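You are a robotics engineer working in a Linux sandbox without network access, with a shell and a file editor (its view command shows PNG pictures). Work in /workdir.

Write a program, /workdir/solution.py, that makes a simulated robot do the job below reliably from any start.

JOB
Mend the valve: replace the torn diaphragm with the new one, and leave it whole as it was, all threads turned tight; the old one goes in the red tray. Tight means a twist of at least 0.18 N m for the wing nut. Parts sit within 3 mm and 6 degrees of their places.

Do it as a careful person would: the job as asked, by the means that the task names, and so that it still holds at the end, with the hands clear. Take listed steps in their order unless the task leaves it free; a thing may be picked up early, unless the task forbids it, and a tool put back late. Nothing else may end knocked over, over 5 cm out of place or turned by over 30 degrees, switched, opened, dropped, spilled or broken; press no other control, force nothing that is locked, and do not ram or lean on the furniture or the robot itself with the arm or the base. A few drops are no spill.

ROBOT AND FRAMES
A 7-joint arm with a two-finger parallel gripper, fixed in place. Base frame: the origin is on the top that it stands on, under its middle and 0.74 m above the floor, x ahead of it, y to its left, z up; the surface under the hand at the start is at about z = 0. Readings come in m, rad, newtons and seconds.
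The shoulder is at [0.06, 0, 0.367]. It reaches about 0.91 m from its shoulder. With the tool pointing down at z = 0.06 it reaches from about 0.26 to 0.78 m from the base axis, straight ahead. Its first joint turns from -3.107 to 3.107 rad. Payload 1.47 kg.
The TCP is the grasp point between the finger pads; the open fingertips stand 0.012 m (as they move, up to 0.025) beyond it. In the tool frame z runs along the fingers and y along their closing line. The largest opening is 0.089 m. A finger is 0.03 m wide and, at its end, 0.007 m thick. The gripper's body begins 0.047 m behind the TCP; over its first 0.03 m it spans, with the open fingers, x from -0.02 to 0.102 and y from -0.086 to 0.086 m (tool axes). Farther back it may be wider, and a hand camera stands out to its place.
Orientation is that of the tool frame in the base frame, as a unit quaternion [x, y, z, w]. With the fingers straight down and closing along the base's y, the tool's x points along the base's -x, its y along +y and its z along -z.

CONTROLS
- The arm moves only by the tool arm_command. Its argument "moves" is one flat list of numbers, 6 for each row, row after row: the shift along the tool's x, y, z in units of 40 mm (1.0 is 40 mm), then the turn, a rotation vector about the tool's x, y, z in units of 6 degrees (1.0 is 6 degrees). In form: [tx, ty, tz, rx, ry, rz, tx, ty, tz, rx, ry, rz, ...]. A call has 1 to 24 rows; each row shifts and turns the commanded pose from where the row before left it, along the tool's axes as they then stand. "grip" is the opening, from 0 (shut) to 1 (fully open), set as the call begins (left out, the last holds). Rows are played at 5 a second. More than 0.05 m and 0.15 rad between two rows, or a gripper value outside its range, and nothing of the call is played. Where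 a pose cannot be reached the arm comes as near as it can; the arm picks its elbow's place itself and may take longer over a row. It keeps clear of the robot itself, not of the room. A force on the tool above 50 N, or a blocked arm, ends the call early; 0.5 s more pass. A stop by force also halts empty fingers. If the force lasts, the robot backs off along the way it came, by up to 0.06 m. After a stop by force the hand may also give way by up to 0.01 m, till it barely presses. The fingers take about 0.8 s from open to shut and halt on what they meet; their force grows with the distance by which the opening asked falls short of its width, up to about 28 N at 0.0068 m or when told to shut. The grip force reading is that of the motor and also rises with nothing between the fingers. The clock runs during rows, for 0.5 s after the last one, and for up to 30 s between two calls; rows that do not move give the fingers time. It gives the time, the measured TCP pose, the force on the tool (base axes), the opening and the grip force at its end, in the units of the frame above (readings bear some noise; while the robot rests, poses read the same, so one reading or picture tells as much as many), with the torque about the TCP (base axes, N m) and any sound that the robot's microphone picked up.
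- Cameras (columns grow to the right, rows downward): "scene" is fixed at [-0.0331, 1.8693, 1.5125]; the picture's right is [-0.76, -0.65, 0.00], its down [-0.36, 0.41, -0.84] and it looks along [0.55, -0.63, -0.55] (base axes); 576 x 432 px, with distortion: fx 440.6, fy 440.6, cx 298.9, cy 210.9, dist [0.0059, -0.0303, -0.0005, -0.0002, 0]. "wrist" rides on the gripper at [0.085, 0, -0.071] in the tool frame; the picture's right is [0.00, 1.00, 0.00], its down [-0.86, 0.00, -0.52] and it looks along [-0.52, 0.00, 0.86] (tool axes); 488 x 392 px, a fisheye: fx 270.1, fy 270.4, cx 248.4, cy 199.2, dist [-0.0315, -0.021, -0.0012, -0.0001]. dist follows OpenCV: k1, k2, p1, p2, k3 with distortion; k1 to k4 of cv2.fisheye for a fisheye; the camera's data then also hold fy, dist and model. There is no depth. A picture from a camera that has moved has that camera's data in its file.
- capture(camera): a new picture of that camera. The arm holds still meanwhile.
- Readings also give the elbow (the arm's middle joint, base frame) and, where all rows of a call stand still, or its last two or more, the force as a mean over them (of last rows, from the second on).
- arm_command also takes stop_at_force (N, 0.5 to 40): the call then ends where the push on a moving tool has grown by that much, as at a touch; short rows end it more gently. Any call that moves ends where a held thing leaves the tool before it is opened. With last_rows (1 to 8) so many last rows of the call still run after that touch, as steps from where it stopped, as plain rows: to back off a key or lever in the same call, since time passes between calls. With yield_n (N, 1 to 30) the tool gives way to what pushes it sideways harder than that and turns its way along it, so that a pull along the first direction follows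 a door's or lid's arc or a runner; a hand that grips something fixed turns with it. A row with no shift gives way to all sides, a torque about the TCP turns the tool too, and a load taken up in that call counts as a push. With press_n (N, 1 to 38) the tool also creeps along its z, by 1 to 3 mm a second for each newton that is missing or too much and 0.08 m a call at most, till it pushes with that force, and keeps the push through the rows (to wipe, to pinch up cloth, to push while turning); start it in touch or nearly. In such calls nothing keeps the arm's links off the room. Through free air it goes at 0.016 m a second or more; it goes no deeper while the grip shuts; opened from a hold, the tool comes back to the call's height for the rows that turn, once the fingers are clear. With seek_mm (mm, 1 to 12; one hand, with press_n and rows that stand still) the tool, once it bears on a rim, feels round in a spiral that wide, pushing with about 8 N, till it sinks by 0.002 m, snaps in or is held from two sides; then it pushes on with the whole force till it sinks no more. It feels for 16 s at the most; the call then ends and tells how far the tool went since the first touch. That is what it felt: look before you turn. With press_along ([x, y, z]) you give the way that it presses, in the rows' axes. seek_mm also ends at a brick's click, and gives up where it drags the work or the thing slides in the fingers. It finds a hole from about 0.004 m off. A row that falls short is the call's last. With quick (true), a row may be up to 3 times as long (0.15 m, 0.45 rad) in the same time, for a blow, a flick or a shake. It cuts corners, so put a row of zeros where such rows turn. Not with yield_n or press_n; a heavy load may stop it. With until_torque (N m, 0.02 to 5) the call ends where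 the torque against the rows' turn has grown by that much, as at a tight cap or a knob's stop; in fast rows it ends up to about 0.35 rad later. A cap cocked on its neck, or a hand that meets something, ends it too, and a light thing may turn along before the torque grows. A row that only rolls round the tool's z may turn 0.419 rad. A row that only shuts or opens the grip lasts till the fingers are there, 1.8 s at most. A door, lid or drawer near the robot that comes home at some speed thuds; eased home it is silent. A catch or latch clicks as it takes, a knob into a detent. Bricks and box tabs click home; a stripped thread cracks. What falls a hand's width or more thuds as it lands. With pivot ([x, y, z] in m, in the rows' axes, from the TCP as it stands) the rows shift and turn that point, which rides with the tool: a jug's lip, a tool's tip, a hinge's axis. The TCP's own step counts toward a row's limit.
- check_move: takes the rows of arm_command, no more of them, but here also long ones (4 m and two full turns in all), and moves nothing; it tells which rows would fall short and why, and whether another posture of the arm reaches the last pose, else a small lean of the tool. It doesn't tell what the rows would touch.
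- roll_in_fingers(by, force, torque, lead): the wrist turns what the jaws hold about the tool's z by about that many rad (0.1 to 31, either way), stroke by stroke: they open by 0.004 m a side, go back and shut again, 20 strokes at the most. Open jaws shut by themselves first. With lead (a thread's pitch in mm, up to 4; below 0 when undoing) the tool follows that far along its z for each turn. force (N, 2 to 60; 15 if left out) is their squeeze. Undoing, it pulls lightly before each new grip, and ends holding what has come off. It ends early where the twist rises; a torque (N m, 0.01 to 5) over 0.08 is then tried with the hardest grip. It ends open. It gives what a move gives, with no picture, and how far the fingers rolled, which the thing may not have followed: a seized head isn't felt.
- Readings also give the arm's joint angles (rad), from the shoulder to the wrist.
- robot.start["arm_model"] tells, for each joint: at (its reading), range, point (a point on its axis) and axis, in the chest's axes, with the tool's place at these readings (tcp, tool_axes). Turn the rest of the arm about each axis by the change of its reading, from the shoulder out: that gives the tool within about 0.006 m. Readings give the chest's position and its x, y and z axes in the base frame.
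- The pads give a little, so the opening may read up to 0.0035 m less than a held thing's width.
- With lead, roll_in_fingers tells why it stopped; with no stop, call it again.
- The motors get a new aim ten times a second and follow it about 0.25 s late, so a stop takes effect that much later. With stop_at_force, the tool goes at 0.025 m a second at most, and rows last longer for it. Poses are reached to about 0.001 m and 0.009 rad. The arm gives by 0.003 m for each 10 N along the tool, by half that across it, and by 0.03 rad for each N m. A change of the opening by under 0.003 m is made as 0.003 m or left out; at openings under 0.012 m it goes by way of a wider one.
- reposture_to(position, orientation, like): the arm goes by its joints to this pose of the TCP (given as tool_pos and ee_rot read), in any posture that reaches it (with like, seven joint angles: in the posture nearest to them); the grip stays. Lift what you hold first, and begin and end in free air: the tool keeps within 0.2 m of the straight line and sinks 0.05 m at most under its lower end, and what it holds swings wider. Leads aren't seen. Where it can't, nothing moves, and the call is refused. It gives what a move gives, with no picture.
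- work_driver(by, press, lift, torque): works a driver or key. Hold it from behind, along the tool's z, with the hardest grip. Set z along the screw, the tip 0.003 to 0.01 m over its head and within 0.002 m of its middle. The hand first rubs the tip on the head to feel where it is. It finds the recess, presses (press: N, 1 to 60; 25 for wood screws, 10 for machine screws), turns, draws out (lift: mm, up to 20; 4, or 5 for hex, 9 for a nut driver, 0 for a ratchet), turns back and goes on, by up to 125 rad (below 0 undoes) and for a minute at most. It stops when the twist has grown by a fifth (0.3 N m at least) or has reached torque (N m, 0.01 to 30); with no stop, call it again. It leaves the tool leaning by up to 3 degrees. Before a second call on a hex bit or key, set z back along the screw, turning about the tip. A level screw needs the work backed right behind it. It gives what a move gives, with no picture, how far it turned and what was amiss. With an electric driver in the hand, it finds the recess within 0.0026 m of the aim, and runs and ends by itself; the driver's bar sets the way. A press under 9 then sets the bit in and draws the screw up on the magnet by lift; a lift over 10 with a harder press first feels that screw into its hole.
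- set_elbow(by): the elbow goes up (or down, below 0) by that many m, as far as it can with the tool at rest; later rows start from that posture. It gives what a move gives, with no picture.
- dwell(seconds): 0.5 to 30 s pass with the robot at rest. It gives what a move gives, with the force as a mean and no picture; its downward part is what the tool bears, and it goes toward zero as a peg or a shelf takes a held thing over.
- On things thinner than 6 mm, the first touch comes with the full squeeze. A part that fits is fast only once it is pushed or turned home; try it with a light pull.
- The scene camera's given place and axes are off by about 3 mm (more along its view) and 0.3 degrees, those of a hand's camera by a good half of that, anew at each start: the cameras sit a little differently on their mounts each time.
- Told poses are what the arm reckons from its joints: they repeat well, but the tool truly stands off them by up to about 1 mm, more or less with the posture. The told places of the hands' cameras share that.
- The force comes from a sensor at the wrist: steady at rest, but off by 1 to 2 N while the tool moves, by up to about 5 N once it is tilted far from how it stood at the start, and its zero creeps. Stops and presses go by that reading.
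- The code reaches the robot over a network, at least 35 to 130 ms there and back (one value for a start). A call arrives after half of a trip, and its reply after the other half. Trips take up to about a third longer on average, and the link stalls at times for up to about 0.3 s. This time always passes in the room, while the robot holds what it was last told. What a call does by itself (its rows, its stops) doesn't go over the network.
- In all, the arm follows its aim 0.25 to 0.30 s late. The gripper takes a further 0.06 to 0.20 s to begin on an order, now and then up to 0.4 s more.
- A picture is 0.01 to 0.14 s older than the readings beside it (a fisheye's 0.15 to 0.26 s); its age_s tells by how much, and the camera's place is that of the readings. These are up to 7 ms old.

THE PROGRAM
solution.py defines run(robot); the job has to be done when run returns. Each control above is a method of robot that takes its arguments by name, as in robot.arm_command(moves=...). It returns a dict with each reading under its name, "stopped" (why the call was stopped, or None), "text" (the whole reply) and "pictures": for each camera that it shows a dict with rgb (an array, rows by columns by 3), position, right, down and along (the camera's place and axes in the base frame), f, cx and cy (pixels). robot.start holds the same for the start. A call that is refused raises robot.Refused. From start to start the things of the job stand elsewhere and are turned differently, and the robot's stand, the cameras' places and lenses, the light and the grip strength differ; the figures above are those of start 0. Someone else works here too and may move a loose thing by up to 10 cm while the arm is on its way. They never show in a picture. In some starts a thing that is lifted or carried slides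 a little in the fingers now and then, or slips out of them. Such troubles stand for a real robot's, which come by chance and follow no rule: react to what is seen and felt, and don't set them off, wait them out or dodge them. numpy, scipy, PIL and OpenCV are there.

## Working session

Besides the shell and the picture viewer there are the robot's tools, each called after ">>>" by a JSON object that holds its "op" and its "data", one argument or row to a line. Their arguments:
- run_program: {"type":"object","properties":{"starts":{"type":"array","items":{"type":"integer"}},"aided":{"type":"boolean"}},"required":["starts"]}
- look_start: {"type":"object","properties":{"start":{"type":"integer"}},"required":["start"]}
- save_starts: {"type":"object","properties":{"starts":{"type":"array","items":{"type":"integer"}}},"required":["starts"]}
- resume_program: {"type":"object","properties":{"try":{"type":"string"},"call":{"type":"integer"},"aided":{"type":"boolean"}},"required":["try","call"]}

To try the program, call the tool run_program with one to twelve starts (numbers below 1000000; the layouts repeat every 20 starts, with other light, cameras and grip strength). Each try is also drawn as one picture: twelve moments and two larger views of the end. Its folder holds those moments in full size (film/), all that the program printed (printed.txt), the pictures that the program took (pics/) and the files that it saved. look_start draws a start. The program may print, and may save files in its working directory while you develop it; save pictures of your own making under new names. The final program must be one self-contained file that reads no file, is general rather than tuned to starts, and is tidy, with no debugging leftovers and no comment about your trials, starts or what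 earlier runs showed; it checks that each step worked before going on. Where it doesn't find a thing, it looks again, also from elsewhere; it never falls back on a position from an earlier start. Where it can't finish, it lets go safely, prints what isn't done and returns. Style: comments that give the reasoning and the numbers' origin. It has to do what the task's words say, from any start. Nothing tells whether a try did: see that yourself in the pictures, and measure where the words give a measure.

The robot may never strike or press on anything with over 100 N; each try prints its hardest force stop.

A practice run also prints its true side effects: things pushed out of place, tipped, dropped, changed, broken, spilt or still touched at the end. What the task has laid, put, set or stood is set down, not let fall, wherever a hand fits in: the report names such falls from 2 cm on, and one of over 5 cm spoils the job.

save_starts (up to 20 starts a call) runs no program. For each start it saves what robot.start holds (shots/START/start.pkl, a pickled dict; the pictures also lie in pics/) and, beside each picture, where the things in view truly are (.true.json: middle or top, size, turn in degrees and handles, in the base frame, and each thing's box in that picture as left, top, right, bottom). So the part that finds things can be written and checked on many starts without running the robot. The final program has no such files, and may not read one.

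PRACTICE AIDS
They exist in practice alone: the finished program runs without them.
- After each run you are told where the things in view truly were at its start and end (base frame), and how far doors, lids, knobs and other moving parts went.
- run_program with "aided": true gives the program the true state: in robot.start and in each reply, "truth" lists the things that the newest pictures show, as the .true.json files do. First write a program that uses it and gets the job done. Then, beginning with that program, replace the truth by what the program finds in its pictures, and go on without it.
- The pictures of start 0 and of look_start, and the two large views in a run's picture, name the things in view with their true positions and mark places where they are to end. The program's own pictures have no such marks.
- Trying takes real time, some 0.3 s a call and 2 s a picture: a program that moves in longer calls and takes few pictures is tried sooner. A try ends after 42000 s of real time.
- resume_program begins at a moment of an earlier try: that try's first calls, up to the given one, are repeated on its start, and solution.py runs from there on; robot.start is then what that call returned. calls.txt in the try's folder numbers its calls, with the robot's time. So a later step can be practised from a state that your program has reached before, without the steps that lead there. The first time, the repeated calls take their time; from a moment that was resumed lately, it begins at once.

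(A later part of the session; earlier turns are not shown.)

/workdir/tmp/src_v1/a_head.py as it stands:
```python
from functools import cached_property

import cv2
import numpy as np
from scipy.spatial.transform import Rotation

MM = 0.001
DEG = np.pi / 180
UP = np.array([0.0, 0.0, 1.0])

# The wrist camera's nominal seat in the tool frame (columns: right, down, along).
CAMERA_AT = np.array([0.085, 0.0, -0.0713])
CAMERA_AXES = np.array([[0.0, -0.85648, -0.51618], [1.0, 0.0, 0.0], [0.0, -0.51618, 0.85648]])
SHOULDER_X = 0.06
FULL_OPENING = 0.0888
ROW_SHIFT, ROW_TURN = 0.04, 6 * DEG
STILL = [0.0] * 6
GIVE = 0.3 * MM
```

```bash
cd /workdir && cat src/a_head.py src/b_vision.py
```

```text
from functools import cached_property, lru_cache

import cv2
import numpy as np
from scipy.spatial.transform import Rotation

MM = 0.001
DEG = np.pi / 180
UP = np.array([0.0, 0.0, 1.0])

# The wrist camera's nominal seat in the tool frame (columns: right, down, along).
CAMERA_AT = np.array([0.085, 0.0, -0.0713])
CAMERA_AXES = np.array([[0.0, -0.85648, -0.51618], [1.0, 0.0, 0.0], [0.0, -0.51618, 0.85648]])
SHOULDER_X = 0.06
FULL_OPENING = 0.0888
ROW_SHIFT, ROW_TURN = 0.04, 6 * DEG
STILL = [0.0] * 6
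GIVE = 0.3 * MM


# --------------------------------------------------------------------------
# Geometry
# --------------------------------------------------------------------------

def about_z(angle):
    c, s = np.cos(angle), np.sin(angle)
    return np.array([[c, -s, 0.0], [s, c, 0.0], [0.0, 0.0, 1.0]])


def about_x(angle):
    return Rotation.from_rotvec([angle, 0, 0]).as_matrix()


def wrap(angle, period=2 * np.pi):
    return (angle + period / 2) % period - period / 2


def unit(v):
    return v / np.maximum(np.linalg.norm(v, axis=-1, keepdims=True), 1e-12)


def dotted(start, end, spacing):
    """Points along a line, each with the line's direction."""
    count = max(2, int(np.linalg.norm(end - start) / spacing))
    points = start + np.outer((np.arange(count) + 0.5) / count, end - start)
    return np.hstack([points, np.tile(unit(end - start), (count, 1))])


@lru_cache(maxsize=None)
def fixed_edges(section, half, spacing):
    """The edges of a solid that don't depend on where it is seen from."""
    if isinstance(section, tuple):
        low, high = (np.array([[*corner, z] for corner in section]) for z in (-half, half))
        lines = [*zip(low, high), *zip(low, np.roll(low, 1, 0)), *zip(high, np.roll(high, 1, 0))]
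        return np.vstack([dotted(start, end, spacing) for start, end in lines])
    angle = np.linspace(0, 2 * np.pi, max(12, int(2 * np.pi * section / spacing)), endpoint=False)
    c, s, zero = np.cos(angle), np.sin(angle), 0 * angle
    return np.vstack([np.column_stack([section * c, section * s, zero + z, -s, c, zero]) for z in (-half, half)])


@lru_cache(maxsize=None)
def side_faces(section):
    """Outward normals and distances of the sides of an anticlockwise polygon."""
    corners = np.array(section)
    normals = unit((np.roll(corners, -1, 0) - corners)[:, ::-1] * [1, -1])
    return normals, (normals * corners).sum(1)


class Solid:
    """A cylinder or convex prism that runs from -half to half along its own z, placed in some frame (m).
    Its section is a radius, or a tuple of corners."""

    def __init__(self, section, half, middle, axes=np.eye(3)):
        self.section, self.half, self.middle, self.axes = section, half, np.array(middle, float), axes
        self.is_round = not isinstance(section, tuple)

    def moved(self, turn, shift):
        return Solid(self.section, self.half, turn @ self.middle + shift, turn @ self.axes)

    def outline(self, eye, spacing):
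        """Points on the edges that may show from the eye, with their tangents."""
        edges = [fixed_edges(self.section, self.half, round(spacing, 4))]
        if self.is_round:
            eye = (eye - self.middle) @ self.axes
            spread = np.arccos(min(1.0, self.section / max(np.hypot(eye[0], eye[1]), 1e-9)))
            for side in np.arctan2(eye[1], eye[0]) + np.array([-spread, spread]):
                top = np.array([self.section * np.cos(side), self.section * np.sin(side), self.half])
                edges.append(dotted(top * [1, 1, -1], top, spacing))
        edges = np.vstack(edges)
        return edges[:, :3] @ self.axes.T + self.middle, edges[:, 3:] @ self.axes.T

    def entry(self, eye, rays, grow=0.0):
        """At what multiple of each ray from the eye the solid begins; inf where it is missed."""
        eye, rays = (eye - self.middle) @ self.axes, rays @ self.axes
        closing, room = np.outer(rays[:, 2], [1, -1]), self.half + grow - eye[2] * np.array([1, -1])
        if not self.is_round:
            normals, distances = side_faces(self.section)
            closing = np.hstack([closing, rays[:, :2] @ normals.T])
            room = np.r_[room, distances + grow - normals @ eye[:2]]
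        crossing = room / np.where(closing == 0, 1e-12, closing)
        near, far = np.where(closing < 0, crossing, -np.inf).max(1), np.where(closing < 0, np.inf, crossing).min(1)
        if self.is_round:
            a, b = (rays[:, :2] ** 2).sum(1) + 1e-18, rays[:, :2] @ eye[:2]
            square = b * b - a * (eye[:2] @ eye[:2] - (self.section + grow) ** 2)
            root = np.sqrt(np.maximum(square, 0.0))
            near, far = np.where(square > 0, np.maximum(near, (-b - root) / a), np.inf), np.minimum(far, (root - b) / a)
        return np.where((near < far) & (far > 0), near, np.inf)

    def contains(self, points, grow=0.0):
        local = (points - self.middle) @ self.axes
        if self.is_round:
            beyond = np.hypot(local[:, 0], local[:, 1]) - self.section
        else:
            normals, distances = side_faces(self.section)
            beyond = (local[:, :2] @ normals.T - distances).max(1)
        return np.maximum(beyond, np.abs(local[:, 2]) - self.half) < grow


# A solid with these axes runs along y, and its section is given in x and z.
ALONG_Y = np.array([[1.0, 0, 0], [0, 0, -1], [0, 1, 0]])


def box(x0, x1, y0, y1, z0, z1):
    """A box between the given faces (mm)."""
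    x, y, z = np.abs([x1 - x0, y1 - y0, z1 - z0]) * MM / 2
    return Solid(((x, y), (-x, y), (-x, -y), (x, -y)), z, np.array([x0 + x1, y0 + y1, z0 + z1]) * MM / 2)


def post(diameter, z0, z1, x=0.0):
    """An upright cylinder (mm)."""
    return Solid(diameter * MM / 2, (z1 - z0) * MM / 2, np.array([x, 0, (z0 + z1) / 2]) * MM)


def pipe(diameter, y0, y1, z):
    """A cylinder that lies along y (mm)."""
    return Solid(diameter * MM / 2, abs(y1 - y0) * MM / 2, np.array([0, (y0 + y1) / 2, z]) * MM, ALONG_Y)


def plate(corners, thickness):
    """An upright plate with these corners in x and z (mm)."""
    return Solid(tuple((x * MM, z * MM) for x, z in corners), thickness * MM / 2, np.zeros(3), ALONG_Y)


def skin(solids, spacing=2 * MM):
    """Points along all the solids' edges, and along some sides of the round ones."""
    eyes = np.array([[1.0, 1.0, 1.0], [1.0, -1.0, -1.0], [-1.0, 1.0, -1.0]])
    return np.vstack([solid.outline(solid.middle + eye, spacing)[0]
                      for solid in solids for eye in (eyes if solid.is_round else eyes[:1])])


def placed(solids, turn, shift):
    return [solid.moved(turn, shift) for solid in solids]


def tip_depth(gap):
    """How far the fingertips stand beyond the TCP; found by touching the bench at these openings."""
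    return np.interp(gap, np.array([0, 13, 27, 40, 53, 70, 89]) * MM,
                     np.array([24.5, 25, 25, 24.1, 22.4, 18.6, 12.2]) * MM)


def finger_solids(gap):
    """Both fingers in the tool frame: the 30 x 7 mm ends, and the wider linkage behind them."""
    tip, inner = tip_depth(gap) / MM, gap / MM / 2
    solids = []
    for side in (-1, 1):
        solids.append(box(-15, 15, side * inner, side * (inner + 7), tip - 60, tip))
        solids.append(box(-15, 15, side * inner, side * (inner + 13), tip - 60, tip - 17))
        solids.append(box(-20, 20, side * inner, side * (inner + 45), tip - 90, tip - 42))
    return solids


# The gripper's body and the camera, with a margin for what is wider farther back.
HAND_BODY = [box(-20, 102, -86, 86, -77, -47), box(-45, 110, -88, 88, -260, -77)]


# --------------------------------------------------------------------------
# Pictures
# --------------------------------------------------------------------------

def direction_of(normals):
    return np.rint(np.arctan2(normals[:, 1], normals[:, 0]) / np.pi * 8).astype(int) % 8


class View:
    """A wrist picture, with the camera's place corrected by the calibration of its mount."""

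    def __init__(self, picture, gap, mount):
        self.picture, self.gap = picture, gap
        told = np.column_stack([picture['right'], picture['down'], picture['along']])
        # The camera's axes are told to four decimals, so they also give the best tool pose.
        self.tool_axes = Rotation.from_matrix(told @ CAMERA_AXES.T).as_matrix()
        self.tool = np.array(picture['position']) - self.tool_axes @ CAMERA_AT
        self.hand = placed(finger_solids(gap), self.tool_axes, self.tool)
        self.remount(mount)
        self.rgb = cv2.GaussianBlur(picture['rgb'].astype(np.float32), (0, 0), 0.7)

    def remount(self, mount):
        """mount: the camera's shift and rotation vector from its nominal seat, in tool axes."""
        self.eye = self.tool + self.tool_axes @ (CAMERA_AT + mount[:3])
        self.axes = self.tool_axes @ Rotation.from_rotvec(mount[3:6]).as_matrix() @ CAMERA_AXES

    def project(self, points):
        lens = self.picture
        local = (points - self.eye) @ self.axes
        off = np.maximum(np.hypot(local[..., 0], local[..., 1]), 1e-12)
        angle = np.minimum(np.arctan2(off, local[..., 2]), 1.4)
        scale = angle * np.polyval([*lens['dist'][3::-1], 1.0], angle ** 2) / off
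        return np.stack([lens['cx'] + lens['f'] * scale * local[..., 0],
                         lens['cy'] + lens['fy'] * scale * local[..., 1]], -1)

    def rays(self, pixels):
        lens = self.picture
        flat = (np.asarray(pixels, float) - [lens['cx'], lens['cy']]) / [lens['f'], lens['fy']]
        bent = np.maximum(np.linalg.norm(flat, axis=-1, keepdims=True), 1e-12)
        angle = bent
        for _ in range(6):
            angle = bent / np.polyval([*lens['dist'][3::-1], 1.0], np.minimum(angle, 1.4) ** 2)
        return np.concatenate([flat / bent * np.sin(angle), np.cos(angle)], -1) @ self.axes.T

    def on_level(self, pixels, z):
        rays = self.rays(pixels)
        return self.eye + rays * (z - self.eye[2]) / np.minimum(rays[..., 2:], -1e-6)

    def shows(self, points, fingers=2 * MM):
        """Which points lie in the picture, clear of its dark corners, the hand's body and the fingers."""
        pixels = self.project(points)
        height, width = self.rgb.shape[:2]
        clear = (pixels > 6).all(1) & (pixels[:, 0] < width - 6) & (pixels[:, 1] < height - 50)
        clear &= np.linalg.norm(pixels - [width / 2, height / 2], axis=1) < 0.51 * width
        for solid in self.hand:
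            clear &= solid.entry(self.eye, points - self.eye, fingers) > 1
        return clear

    def sample(self, pixels, image=None):
        image = self.rgb if image is None else image
        flat = np.asarray(pixels, np.float32).reshape(-1, 2)
        # cv2.remap wants a map of fewer than 32767 rows and columns.
        padded = np.zeros((-(-max(len(flat), 1) // 1024) * 1024, 2), np.float32)
        padded[:len(flat)] = flat
        values = cv2.remap(image, padded.reshape(-1, 1024, 2), None, cv2.INTER_LINEAR,
                           borderMode=cv2.BORDER_REPLICATE)
        return values.reshape(len(padded), -1)[:len(flat)].reshape(*np.shape(pixels)[:-1], -1)

    def edges(self, solids, others=(), spacing=1.5 * MM, fingers=2 * MM):
        """The solids' visible edge points, and the edges' normals in the picture."""
        parts = [solid.outline(self.eye, spacing) for solid in solids]
        points, tangents = np.vstack([p[0] for p in parts]), np.vstack([p[1] for p in parts])
        seen = self.shows(points, fingers)
        for solid in [*solids, *others]:
            seen &= solid.entry(self.eye, points - self.eye, -0.05 * MM) > 1
        along = unit(self.project(points + 0.1 * MM * tangents) - self.project(points))
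        return points[seen], along[seen, ::-1] * [1, -1]

    def snap_to_edges(self, points, normals, reach):
        """Where the picture's edge crosses each normal, within reach (px), and how sure that is."""
        steps = np.arange(-reach - 1.0, reach + 1.01, 0.5)
        start = self.project(points)
        line = start[:, None] + steps[None, :, None] * normals[:, None]
        side = normals[:, None, ::-1] * [1, -1]
        colour = sum(self.sample(line + k * side) for k in (-1, 0, 1)) / 3
        # The root of the grey level evens out edges in light and in shade.
        colour = np.sqrt(colour + 8)
        slope = np.linalg.norm(colour[:, 2:] - colour[:, :-2], axis=2)
        before, middle, after = slope[:, :-2], slope[:, 1:-1], slope[:, 2:]
        steps = steps[2:-2]
        merit = np.where((middle >= before) & (middle > after), middle, 0.0)
        merit = np.sqrt(merit) * np.exp(-0.5 * (steps / (0.7 * reach)) ** 2)
        best = (np.arange(len(points)), merit.argmax(1))
        curve = np.minimum(before[best] - 2 * middle[best] + after[best], -1e-6)
        shift = steps[best[1]] + 0.5 * np.clip(0.5 * (before[best] - after[best]) / curve, -0.5, 0.5)
        sure = np.where(merit[best] > 0, np.clip((middle[best] - 0.15) / 0.6, 0, 1), 0.0)
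        return start + shift[:, None] * normals, sure

    def edge_maps(self, known):
        """For eight directions of the normal, how surely such an edge passes near each pixel,
        leaving out the edges that the known solids account for."""
        colour = np.sqrt(self.rgb + 8)
        dx, dy = (cv2.Sobel(colour, cv2.CV_32F, *order) / 8 for order in ((1, 0), (0, 1)))
        slopes = [np.linalg.norm(dx * np.cos(a) + dy * np.sin(a), axis=2) for a in np.arange(8) * np.pi / 8]
        maps = [np.clip((slopes[k] - slopes[k - 4] - 0.1) / 0.45, 0, 1).astype(np.float32) for k in range(8)]
        if known:
            points, normals = self.edges(known, spacing=MM)
            for pixel, kind in zip(np.rint(self.project(points)).astype(int).tolist(), direction_of(normals)):
                for k in (kind - 1, kind, kind - 7):
                    cv2.circle(maps[k], pixel, 2, 0.0, -1)
        return np.array([cv2.GaussianBlur(m, (0, 0), 0.8) for m in maps])

    @cached_property
    def tints(self):
        """Log red, green and blue against the bench's wood, which takes out the light's strength and cast."""
        logs = np.log(self.rgb + 6)
        red, green, blue = np.moveaxis(logs, 2, 0)
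        woody = (abs(red - green - 0.3) < 0.17) & (abs(green - blue - 0.33) < 0.22)
        woody[:, :100] = woody[:, -100:] = woody[-130:] = False
        return logs - (np.median(logs[woody], axis=0) if woody.sum() > 500 else np.log([150, 115, 85])).astype(np.float32)

    def painted(self, paint):
        """Mask of the pixels that have one of the PAINTS."""
        return PAINTS[paint](*np.moveaxis(self.tints, 2, 0)).astype(np.float32)

    def plan(self, paint, points):
        """Which of the points show, in that paint."""
        return (self.sample(self.project(points), self.painted(paint))[:, 0] > 0.5) & self.shows(points)


# Limits lie halfway between each colour's tint and that of the nearest other colour in the scene.
PAINTS = {
    'wood': lambda r, g, b: (abs(r - g) < 0.08) & (abs(b - g) < 0.10) & (g < 0.24) & (g > -0.9),
    'red': lambda r, g, b: r - g > 0.4,
    'yellow': lambda r, g, b: (g - b > 0.18) & (g - r > -0.1) & (g - r < 0.3) & (g > -0.6),
    'green': lambda r, g, b: (g - r > 0.55) & (g - b > -0.25),
    'blue': lambda r, g, b: (b - r > 0.62) & (b - g > 0.38),
}


def confirmed(views, solids, others=(), fingers=2 * MM):
    """For each visible edge point in each view, how surely the picture has an edge within about a pixel."""
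    marks = [np.zeros(0)]
    for view in views:
        points, normals = view.edges(solids, others, fingers=fingers)
        if len(points):
            found, sure = view.snap_to_edges(points, normals, 2.0)
            marks.append(sure * np.exp(-0.5 * ((found - view.project(points)) ** 2).sum(1)))
    return np.concatenate(marks)


def agreement(views, solids, others=(), fingers=2 * MM):
    """The share of the solids' visible edges that the pictures confirm; a few points alone prove little."""
    marks = confirmed(views, solids, others, fingers)
    return float(marks.sum() / max(len(marks), 30))


# Twists (shift, rotation vector) that a fitted model may make.
SHIFTS = np.eye(6)[:2]
SHIFTS_AND_YAW = np.eye(6)[[0, 1, 5]]
ANY_TWIST = np.eye(6)


def fit_edges(views, solids, position, axes, others=(), freedom=SHIFTS_AND_YAW, reaches=(5, 3, 2, 2), mount=None):
    """Move a model until its edges lie on those in the pictures; returns its position and axes.

    Each round looks for the edges within one of the reaches (px). If a mount is given, the
    camera's seat is fitted as well, in place."""
    size = np.linalg.norm(skin(solids, 6 * MM), axis=1).max()
    twists = freedom * np.repeat([MM, MM / size], 3)
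    seats = np.diag([MM] * 3 + [3 * MM] * 3) if mount is not None else np.zeros((0, 6))
    for reach in reaches:
        misses, slopes, weights = [], [], []
        for view in views:
            points, normals = view.edges(placed(solids, axes, position), others, max(MM, size / 40))
            if not len(points):
                continue
            found, sure = view.snap_to_edges(points, normals, reach)
            pixels = view.project(points)
            moved = [view.project(points + t[:3] + np.cross(t[3:], points - position)) for t in twists]
            for seat in seats:
                view.remount(mount + seat)
                moved.append(view.project(points))
            misses.append(((found - pixels) * normals).sum(1))
            slopes.append(np.column_stack([((m - pixels) * normals).sum(1) for m in moved]))
            weights.append(sure)
        if not misses:
            break
        miss, slope, sure = np.concatenate(misses), np.vstack(slopes), np.concatenate(weights)
        step, tether = np.zeros(slope.shape[1]), np.zeros(slope.shape[1])
        if mount is not None:
            tether[len(twists):] = mount / np.diag(seats)
        # Edges that belong to something else are weighted down; the seat is tied to its nominal place.
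        stiffness = np.r_[np.full(len(twists), 0.3), np.full(len(seats), 4.0)]
        for _ in range(5):
            weight = sure / (1 + ((miss - slope @ step) / (0.3 * reach)) ** 2)
            step = np.linalg.solve(slope.T @ (slope * weight[:, None]) + np.diag(stiffness),
                                   slope.T @ (weight * miss) - stiffness * tether)
        twist = step[:len(twists)] @ twists
        position, axes = position + twist[:3], Rotation.from_rotvec(twist[3:]).as_matrix() @ axes
        if mount is not None:
            mount += step[len(twists):] @ seats
            for view in views:
                view.remount(mount)
    return position, axes


TILE = 48 * MM


def tiles_round(middle, radius):
    """Middles of the square tiles that cover a level disc."""
    steps = np.arange(-round(radius / TILE), round(radius / TILE) + 1) * TILE
    return [middle + [x, y, 0] for x in steps for y in steps if np.hypot(x, y) < radius + TILE / 2]


def likely_poses(views, solids, guesses, known, count):
    """Slide a model over the tile round each guessed pose, in steps of 2 mm; returns the poses that meet
    the most edges. Within a tile the model looks alike, so its outline is worked out only once."""
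    spacing = np.linalg.norm(skin(solids, 6 * MM), axis=1).max() / 10
    steps = np.linspace(-TILE / 2, TILE / 2, 25)
    shifts = np.stack(np.meshgrid(steps, steps, [0.0]), -1).reshape(-1, 3)
    probes = np.eye(3)[:2] * TILE / 3
    edge_maps, poses = [view.edge_maps(known) for view in views], []
    for position, axes in guesses:
        shape, support, total = placed(solids, axes, position), np.zeros(len(shifts)), 10 * len(views)
        for view, maps in zip(views, edge_maps):
            points, normals = view.edges(shape, spacing=spacing, fingers=-5 * MM)
            slopes = np.array([view.project(points + p) - view.project(points - p) for p in probes]) / (2 * TILE / 3)
            u, v = np.moveaxis(np.rint(view.project(points) + np.tensordot(shifts[:, :2], slopes, 1)).astype(int), 2, 0)
            support += maps[direction_of(normals), v.clip(0, maps.shape[1] - 1), u.clip(0, maps.shape[2] - 1)].sum(1)
            total += len(points)
        poses.append((support.max() / total, position + shifts[support.argmax()], axes))
    # One busy spot must not take all the places.
    chosen = []
    for _, position, axes in sorted(poses, key=lambda pose: -pose[0]):
        if len(chosen) < count and sum(np.linalg.norm(position - other) < 15 * MM for other, _ in chosen) < 6:
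            chosen.append((position, axes))
    return chosen
```

```bash
cd /workdir && cat src/c_arm.py src/d_parts.py
```

```text
# --------------------------------------------------------------------------
# The arm
# --------------------------------------------------------------------------

class Trouble(Exception):
    """A step that did not work."""


class Dropped(Trouble):
    """The held part has left the fingers."""


def pointing_down(yaw, lean=0.0):
    """Tool axes with the camera's side towards yaw; lean tips the fingers towards that side."""
    return about_z(yaw) @ np.diag([1.0, -1.0, -1.0]) @ Rotation.from_rotvec([0, lean, 0]).as_matrix()


def yaw_of(axes):
    return np.arctan2(axes[1, 0], axes[0, 0])


def bearing(point):
    """Direction of a point from the first joint's axis. With the camera turned that way the
    last joint is in the middle of its range of +-175 degrees."""
    return np.arctan2(point[1], point[0] - SHOULDER_X)


def reach_of(point):
    return np.hypot(point[..., 0] - SHOULDER_X, point[..., 1])


def at_height(point, z):
    return np.array([point[0], point[1], z], float)


def rows_between(start, start_axes, end, end_axes, step, turn):
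    """Rows along a straight line, rolling the way that keeps the last joint in its range."""
    here, there = bearing(start), bearing(end)
    roll = there + wrap(yaw_of(end_axes) - there) - here - wrap(yaw_of(start_axes) - here)
    tilt = Rotation.from_matrix((about_z(roll) @ start_axes).T @ end_axes).as_rotvec()
    count = max(1, int(np.ceil(max(np.linalg.norm(end - start) / step, (abs(roll) + np.linalg.norm(tilt)) / turn))))
    stages = [about_z(roll * t) @ start_axes @ Rotation.from_rotvec(tilt * t).as_matrix()
              for t in np.linspace(0, 1, count + 1)]
    return [[*(a.T @ (end - start) / count / ROW_SHIFT), *(Rotation.from_matrix(a.T @ b).as_rotvec() / ROW_TURN)]
            for a, b in zip(stages, stages[1:])]


class Arm:
    """Turns poses in the base frame into rows. Rows count from the commanded pose, which the
    robot doesn't tell, so it is tracked here and pulled towards the measured one in free air."""

    def __init__(self, robot):
        self.robot, self.now = robot, robot.start
        self.aim, self.aim_axes = self.position, self.axes
        self.mount = np.zeros(6)

    @property
    def position(self):
        return np.array(self.now['tool_pos'], float)

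    @property
    def axes(self):
        return Rotation.from_quat(self.now['ee_rot']).as_matrix()

    @property
    def force(self):
        return np.array(self.now['force'], float)

    @property
    def twist(self):
        """The torque about the vertical; above 0 it resists a clockwise turn."""
        return self.now['moment'][2]

    @property
    def gap(self):
        return self.now['finger_gap']

    def play(self, rows, opening=None, **options):
        if opening is not None:
            options['grip'] = float(np.clip(opening / FULL_OPENING, 0, 1))
        self.now = self.robot.arm_command(moves=[float(x) for row in rows for x in row], **options)
        return self.now['stopped']

    def rest(self, rows=3, opening=None):
        """Stand still, to let the fingers move or to get the force as a mean."""
        self.play([STILL] * rows, opening)
        return self.force

    def resync(self):
        self.aim, self.aim_axes = self.position, self.axes

    def press(self, force, rows=2, **options):
        """Push down with that force. The commanded pose ends deeper than the tool by what the arm gives."""
        self.play([STILL] * rows, press_n=force, **options)
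        self.resync()
        self.aim[2] -= self.force[2] * GIVE

    def move(self, position, axes=None, step=30 * MM, turn=0.14, free=True, before=0, after=0, **options):
        """Go in a straight line, with so many rows of rest before and after.
        Returns why the robot stopped short, or None."""
        position = np.array(position, float)
        axes = self.aim_axes if axes is None else axes
        start, start_axes = self.aim, self.aim_axes
        rows = [STILL] * before + rows_between(start, start_axes, position, axes, step, turn) + [STILL] * after
        self.aim, self.aim_axes = position, axes
        calls = -(-len(rows) // 24)
        for part in np.array_split(np.array(rows, float), calls):
            stopped = self.play(part, **options)
            if stopped:
                # After a touch the commanded pose lies on the row's line, as far as the tool got.
                way = unit(position - start)
                self.aim = start + way * (way @ (self.position - start))
                if 'line' not in stopped or np.abs(axes - start_axes).max() > 0.02:
                    self.resync()
                return stopped
        if free:
            # Poses scatter by up to 1 mm and 0.009 rad; more than that is a drift of the tracked pose.
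            miss = self.position - self.aim
            twist = Rotation.from_matrix(self.aim_axes.T @ self.axes).as_rotvec()
            self.aim = self.aim + miss * (1.0 if np.linalg.norm(miss) > 1.8 * MM else 0.3)
            self.aim_axes = self.aim_axes @ Rotation.from_rotvec(
                twist * (1.0 if np.linalg.norm(twist) > 0.012 else 0.3)).as_matrix()
        return None

    def settle(self, position, axes, within):
        """Step on until the measured place is that near, sideways, to the wanted one."""
        for _ in range(4):
            miss = self.position - position
            if np.linalg.norm(miss[:2]) < within and abs(miss[2]) < 1.2 * MM:
                break
            self.aim = self.aim + 0.6 * (self.position - self.aim)
            self.move(position, axes, free=False, after=1)

    def reaches(self, *poses):
        """Whether straight lines through these poses are in reach from here."""
        rows, last = [], (self.aim, self.aim_axes)
        for pose in poses:
            rows += rows_between(*last, *pose, step=0.2, turn=1.0)
            last = pose
        return 'every row is in reach' in self.robot.check_move(moves=[float(x) for row in rows for x in row])['text']

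    def reposture(self, position, axes):
        """Go by the joints into the elbow-up posture."""
        roll = wrap(bearing(position) - yaw_of(axes))
        self.now = self.robot.reposture_to(
            position=[float(x) for x in position], orientation=Rotation.from_matrix(axes).as_quat().tolist(),
            like=[float(bearing(position)), 0.2, 0.0, 2.2, 0.0, 0.7, float(roll)])
        self.aim, self.aim_axes = np.array(position, float), axes

    def look(self):
        self.now = {**self.now, **self.robot.capture(camera='wrist')}
        return View(self.now['pictures']['wrist'], self.gap, self.mount)


# --------------------------------------------------------------------------
# The valve and its parts (mm; sizes fitted to pictures of them from many sides)
# --------------------------------------------------------------------------

STUD_X = 43.0
PITCH = 0.8 * MM
TRAY_FLOOR = 4 * MM

# x runs from stud to stud; the thin port and the coil's terminals point to -y.
VALVE_BODY = [
    box(-75, 75, -55, 55, 0, 13.6), post(43, 13.6, 45), box(-53.5, 53.5, -10.5, 10.5, 13.6, 23),
    pipe(14.7, -15, -50.2, 28), pipe(26, 15, 49.2, 29),
    *(post(11, 23, 69, x) for x in (-STUD_X, STUD_X)), *(post(4.6, 69, 85, x) for x in (-STUD_X, STUD_X))]


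class Pinch:
    """A way to hold a part (mm): its width there, the line on which the pads then bear, the direction
    in which the fingers close (None: any way across its z), and the gap that they read, if less."""

    def __init__(self, width, start, end, across=None, gap=None):
        self.width, self.gap, self.across = width * MM, (gap or width) * MM, across
        count = int(np.linalg.norm(np.subtract(end, start))) + 1
        self.line = np.linspace(start, end, count) * MM


def across_z(width, z0, z1, across=None, gap=None):
    return Pinch(width, (0, 0, z0), (0, 0, z1), across, gap)


class Part:
    """A loose part, and what is known of it. Its z is 0 at its foot; bores count as solids, for their rims.

    pinches: the first is the usual one, with the fingertips at tips above the foot.
    seat: the height of its foot on the valve; it begins to engage at entry above that.
    period: the turn about z after which it looks the same, 0 for a round part.
    rests: the tilts and spins in which it can lie, besides standing (degrees).
    reversible: it is the same either way up.
    where: 'valve' (in its seat), 'hand', 'loose' (seen lying or standing) or 'lost'."""

    def __init__(self, name, solids, pinches, tips, seat, entry, rests, period=0, reversible=False, paint=None,
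                 x=0.0, yaw=0):
        self.name, self.solids, self.pinches, self.paint = name, solids, pinches, paint
        self.tips, self.entry, self.period, self.reversible = tips * MM, entry * MM, period * DEG, reversible
        self.seat, self.seat_yaw = np.array([x, 0, seat]) * MM, yaw * DEG
        self.rests = [np.eye(3)] + [about_x(tilt * DEG) @ about_z(spin * DEG) for tilt, spin in rests]
        self.skin = skin(solids)
        self.radius, self.height = np.hypot(*self.skin[:, :2].T).max(), self.skin[:, 2].max() + self.skin[:, 2].min()
        self.core = 0.6 * self.skin + 0.2 * self.height * UP
        self.where, self.position, self.axes = 'valve', None, np.eye(3)
        self.spot = self.hold = self.grip_yaw = None

    @property
    def shape(self):
        return placed(self.solids, self.axes, self.position)

    @property
    def middle(self):
        return self.position + self.axes[:, 2] * self.height / 2

    @property
    def upright(self):
        return self.axes[2, 2] > np.cos(4 * DEG)

    def resting(self, point, axes):
        """The pose in which it lies with these axes on a level through the point, its middle over the point."""
        drop = 0.0 if axes[2, 2] > 0.9999 else (self.skin @ axes[2]).min()
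        return point - at_height(axes[:, 2] * self.height / 2, drop), axes

    def attitudes(self, rests, step=12 * DEG):
        """Each of the rests at each turn about the vertical that makes a difference."""
        return [about_z(yaw) @ rest for rest in rests
                for yaw in np.arange(0, max(self.period if abs(rest[2, 2]) > 0.99 else 2 * np.pi, step) - 0.01, step)]


def make_parts():
    """The parts in the order in which they come off; then the spare."""
    x, y = np.eye(3)[:2]
    pins = [box(20.7, 26.7, side * 3.2, side * 4.8, 13, 17.5) for side in (-1, 1)]
    coil = [post(33.6, 1, 29), post(15.5, 1, 29), box(14, 20.7, -7.5, 7.5, 8.5, 21.5), *pins]
    wing = plate([(5.2, 2.3), (11.8, 5.4), (13.8, 12.4), (13.1, 15), (8.7, 16), (5, 9.1)], 2.5)
    nut = dict(solids=[post(11.5, 0, 8.5), post(4.8, 0, 8.5), wing, wing.moved(about_z(np.pi), np.zeros(3))],
               pinches=[across_z(12, 1, 8, y), across_z(28, 10, 14, x)],
               tips=2, seat=75, entry=10, rests=[(90, 0), (121, 0), (180, 0)], period=180)
    bracket = [box(-55, 55, -17, 17, 0, 5.6), post(15.6, 0, 5.6), post(5.5, 0, 5.6, -STUD_X), post(5.5, 0, 5.6, STUD_X)]
    # The rubber stem gives so far that the fingers read 8 mm.
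    diaphragm = dict(pinches=[across_z(15, 6, 17, gap=8)], tips=8, seat=45, entry=5, rests=[(110, 0), (180, 0)])
    return [
        Part('cap', [post(23.7, 0, 11.5), post(15.5, 0, 8)], [across_z(24, 1, 11)],
             tips=1.5, seat=106, entry=7, rests=[(90, 0), (180, 0)], paint='yellow'),
        Part('coil', coil, [across_z(33.8, 2, 28, y), across_z(33.8, 2, 28)], tips=18, seat=75, entry=38,
             rests=[(90, spin) for spin in range(-40, 91, 26)], period=360, reversible=True, paint='green', yaw=-90),
        Part('first wing nut', **nut, x=STUD_X),
        Part('second wing nut', **nut, x=-STUD_X),
        Part('bracket', bracket, [Pinch(33.8, (-15, 0, 3), (15, 0, 3), y)],
             tips=0.8, seat=69, entry=44, rests=[(25, 0), (90, 0)], period=180, reversible=True),
        Part('bonnet', [post(41.4, 0, 23.8), post(35, 0, 15), post(14.6, 23.8, 67.2)],
             [across_z(14.8, 26, 66), across_z(42, 2, 22)], tips=42, seat=45, entry=40, rests=[(107, 0)]),
        Part('plunger', [post(7.6, 0.5, 29.5)], [across_z(8, 1, 29)],
             tips=15, seat=55, entry=8, rests=[(90, 0)], reversible=True),
        Part('torn diaphragm', [post(24.8, 0, 3.6), post(14.6, 3.6, 12), post(14.6, 12, 18), post(8.3, 10, 18)],
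             **diaphragm),
        Part('new diaphragm', [post(25, 0, 2.2), post(14.6, 2.2, 17.2), post(8.5, 10, 17.2)], **diaphragm,
             paint='blue')]
```

```bash
cd /workdir && cat src/e_scene.py
```

```text
# --------------------------------------------------------------------------
# What is where
# --------------------------------------------------------------------------

# Shares of confirmed edges. A model that is truly there has 0.55 to 0.9; on bare wood it has about 0.15.
# A wide search needs more, as the best of many wrong places reaches 0.5.
VALVE_SEEN, PART_SEEN, PART_FOUND = 0.42, 0.42, 0.53

# The bench within the arm's reach, in cells of 4 mm.
CELL = 4 * MM
BENCH = np.stack(np.meshgrid(np.arange(0.04, 0.86, CELL), np.arange(-0.52, 0.48, CELL), [0.0], indexing='ij'), -1)[:, :, 0]
CELLS = BENCH.reshape(-1, 3)


def on_map(grid, points):
    """A bench map's values under these points."""
    index = np.clip(np.rint((points[..., :2] - BENCH[0, 0, :2]) / CELL).astype(int), 0, np.subtract(grid.shape, 1))
    return grid[index[..., 0], index[..., 1]]


def clearance(mask):
    """Distance of each cell from the nearest one outside the mask, with specks of noise closed."""
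    mask = cv2.morphologyEx(mask.astype(np.uint8), cv2.MORPH_CLOSE, np.ones((2, 2), np.uint8))
    return cv2.distanceTransform(np.pad(mask, 1), cv2.DIST_L2, 5)[1:-1, 1:-1] * CELL


def bench_map(views, paint, z=0.0):
    """The cells that show that paint at that height in any of the views."""
    return np.any([view.plan(paint, CELLS + z * UP) for view in views], axis=0).reshape(BENCH.shape[:2])


def blobs(view, paint, z):
    """Middles of the patches of one paint, largest first, taken to lie at that height."""
    _, _, stats, middles = cv2.connectedComponentsWithStats(view.painted(paint).astype(np.uint8))
    order = [k for k in 1 + np.argsort(-stats[1:, cv2.CC_STAT_AREA]) if stats[k, cv2.CC_STAT_AREA] >= 12]
    points = view.on_level(middles[order], z)
    return points[view.shows(points) & (reach_of(points) < 0.8)] if order else points


def paint_share(views, part, position, axes, others):
    """How much of a part has its paint, in the view that shows most of it."""
    inner = position + part.core @ axes.T
    shares = [0.0]
    for view in views:
        seen = view.shows(inner, 0.0)
        for solid in others:
            seen &= solid.entry(view.eye, inner - view.eye) > 1
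        if seen.sum() > 10:
            shares.append(view.sample(view.project(inner[seen]), view.painted(part.paint)).mean())
    return max(shares)


class Scene:
    """The valve, its parts and the free bench, as last seen."""

    def __init__(self):
        self.parts = {part.name: part for part in make_parts()}
        self.parts['new diaphragm'].where = 'lost'
        self.position, self.axes = None, np.eye(3)
        self.bare = self.red = None

    def having(self, *places):
        return [part for part in self.parts.values() if part.where in places]

    def solids(self, *places, without=None):
        return [solid for part in self.having(*places) if part is not without for solid in part.shape]

    def all_but(self, part):
        """Every known solid except that part's."""
        body = placed(VALVE_BODY, self.axes, self.position) if self.position is not None else []
        return body + self.solids('valve', 'loose', 'hand', without=part)

    def heights(self, part):
        """A bench map of the top of every known solid except that part's, seen from far above."""
        eye, tops = at_height(CELLS.mean(0), 1000.0), np.zeros(len(CELLS))
        for solid in self.all_but(part):
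            near = np.linalg.norm((CELLS - solid.middle)[:, :2], axis=1) < 0.1
            tops[near] = np.maximum(tops[near], (1 - solid.entry(eye, CELLS[near] - eye, 1.4 * MM)) * eye[2])
        return tops.reshape(BENCH.shape[:2])

    # ---- the valve

    def set_valve(self, position, axes):
        self.position, self.axes = position, axes
        for part in self.having('valve'):
            part.position, part.axes = self.seat_of(part)

    def seat_of(self, part):
        return self.position + self.axes @ part.seat, self.axes @ about_z(part.seat_yaw)

    @property
    def valve_model(self):
        """The body with the large parts that are on it, in the valve's frame."""
        large = [part for part in self.having('valve') if part.radius > 20 * MM or part.name == 'cap']
        return VALVE_BODY + [s for part in large for s in placed(part.solids[:1], about_z(part.seat_yaw), part.seat)]

    def search_valve(self, view, middles):
        """Look for the valve in the tile round each of these places, at any turn."""
        model, others = self.valve_model, self.solids('hand')
        guesses = [(at_height(middle, 0), about_z(yaw * DEG)) for middle in middles for yaw in range(0, 360, 6)]
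        poses = [fit_edges([view], model, *pose, others, reaches=(6, 4, 3, 2))
                 for pose in likely_poses([view], model, guesses, [], 12)]
        merits = [agreement([view], placed(model, axes, position), others) for position, axes in poses]
        if max(merits, default=0) < VALVE_SEEN:
            return False
        self.set_valve(*poses[np.argmax(merits)])
        return True

    def track_valve(self, view):
        """Follow the valve's body from its last place; False if it isn't there."""
        others = self.solids('valve', 'loose', 'hand')
        position, axes = fit_edges([view], VALVE_BODY, self.position, self.axes, others, reaches=(6, 3, 2, 2))
        if agreement([view], placed(VALVE_BODY, axes, position), others) < VALVE_SEEN:
            return False
        self.set_valve(position, axes)
        return True

    def calibrate(self, views, mount):
        """Fit the camera's seat together with the valve, which all the views must agree on."""
        nuts = [s for part in self.having('valve') if 'nut' in part.name for s in part.shape]
        self.set_valve(*fit_edges(views, self.valve_model, self.position, self.axes, nuts,
                                  reaches=(8, 6, 4, 3, 2, 2), mount=mount))
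        model = placed(self.valve_model, self.axes, self.position)
        return min(agreement([view], model, nuts) for view in views) > VALVE_SEEN

    def read_wings(self, nut, views):
        """Find which way the wings of a nut on the valve stand."""
        others = self.all_but(nut)
        angles = np.arange(-90, 90, 4) * DEG
        merit = np.array([agreement(views, placed(nut.solids[2:], self.axes @ about_z(angle), nut.position), others)
                          for angle in angles])
        nut.seat_yaw = angles[np.argmax(merit + np.roll(merit, 1) + np.roll(merit, -1))]
        self.set_valve(self.position, self.axes)

    # ---- loose parts

    def possible(self, part, position, axes, others):
        """Whether there is room for a part in that pose. On its seat it rightly encloses other solids."""
        core = position + part.core @ axes.T
        sunk = np.any([core[:, 2] < 0] + [solid.contains(core) for solid in others], axis=0)
        return sunk.mean() < 0.08 or np.linalg.norm((position - self.seat_of(part)[0])[:2]) < 3 * MM

    def rate(self, views, part, position, axes, freedom=None):
        """Fit a part that lies about there. Returns the evidence for it (0 if it isn't there) and its pose.
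        Evidence is summed, so that of two poses the one that explains more edges wins."""
        others = self.all_but(part)
        if freedom is None:
            freedom = SHIFTS if abs(axes[2, 2]) > 0.99 and not part.period else SHIFTS_AND_YAW
        position, axes = fit_edges(views, part.solids, position, axes, others, freedom, (3, 2, 2, 2))
        marks = confirmed(views, placed(part.solids, axes, position), others)
        if not self.possible(part, position, axes, others) or part.paint and paint_share(views, part, position, axes, others) < 0.2:
            return 0.0, position, axes
        return max(0.0, marks.sum() - PART_SEEN * max(len(marks), 30)), position, axes

    def track_part(self, view, part):
        """Follow a loose part from its last pose, by up to half a tile; False if it isn't there."""
        last = part.position, part.axes
        poses = [last] + likely_poses([view], part.solids, [last], self.all_but(part), 1)
        evidence, *pose = max((self.rate([view], part, *pose) for pose in poses), key=lambda rated: rated[0])
        if evidence:
            part.position, part.axes = pose
        return evidence > 0

    def levels_at(self, heights, point):
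        """The levels on which a part may lie in the tile round a point."""
        tile = np.abs(BENCH - at_height(point, 0)).max(2) < TILE / 2
        levels, counts = np.unique(np.round(heights[tile] / MM), return_counts=True)
        in_tray = (tile & ~self.bare & (heights == 0)).sum() > 40
        return {0.0, TRAY_FLOOR * in_tray, *(levels[counts >= 12] * MM)}

    def search_part(self, views, part, middles, rests=None):
        """Look for a part, lying in any way, in the tile round each of these places."""
        heights, attitudes = self.heights(part), part.attitudes(rests or part.rests)
        guesses = [part.resting(at_height(middle, level), axes)
                   for middle in middles for level in self.levels_at(heights, middle) for axes in attitudes]
        others = self.all_but(part)
        poses = [pose for pose in likely_poses(views, part.solids, guesses, others, 400)
                 if self.possible(part, *pose, others)][:120]
        seat, seat_axes = self.seat_of(part)
        poses += [(seat + rise * UP, seat_axes @ axes) for axes in part.attitudes(part.rests[:1], 20 * DEG)
                  for rise in np.linspace(0, part.entry, 3)]
        self.debug = [self.rate(views, part, *pose, np.eye(6)[[0, 1, 2, 5]]) for pose in poses]
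        evidence, position, axes = max(self.debug, key=lambda rated: rated[0])
        if not evidence:
            return False
        # It may also lean on something; that has to show clearly, as more freedom always fits a little better.
        leaning = self.rate(views, part, position, axes, ANY_TWIST)
        if leaning[0] > 1.3 * evidence and leaning[2][:, 2] @ axes[:, 2] < np.cos(5 * DEG):
            evidence, position, axes = leaning
        elif axes[2, 2] > 0.9999 and position[2] < 8 * MM:
            level = 0.0 if on_map(self.bare, position) or position[2] < TRAY_FLOOR / 2 else TRAY_FLOOR
            _, position, axes = self.rate(views, part, at_height(position, level), axes)
        if agreement(views, placed(part.solids, axes, position), others) < PART_FOUND:
            return False
        if part.reversible and axes[2, 2] < 0:
            position, axes = position + axes[:, 2] * part.height, axes @ about_x(np.pi)
        part.where, part.position, part.axes = 'loose', position, axes
        return True

    def choose_spot(self, part):
        """Reserve a place on bare wood for a part: near the valve, with room all round for the fingers."""
        from_valve = np.linalg.norm(CELLS - self.position, axis=1)
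        room = np.minimum(clearance(self.bare).ravel(), from_valve - 100 * MM)
        for other in self.parts.values():
            place = other.middle if other.where == 'loose' else other.spot
            if other is not part and place is not None:
                margin = 70 * MM if other.name == 'new diaphragm' else other.radius
                room = np.minimum(room, np.linalg.norm(CELLS - at_height(place, 0), axis=1) - margin)
        # Between 0.3 and 0.58 m from the shoulder's axis the tool points down at any roll.
        usable = (room > part.radius + 12 * MM) & (abs(reach_of(CELLS) - 0.44) < 0.14)
        if not usable.any():
            raise Trouble(f'there is no free place for the {part.name}')
        wanted = min(part.radius + 48 * MM, 88 * MM)
        cost = from_valve + 14 * np.maximum(wanted - room, 0) + 0.3 * abs(reach_of(CELLS) - 0.44)
        part.spot = CELLS[usable][np.argmin(cost[usable])]
```

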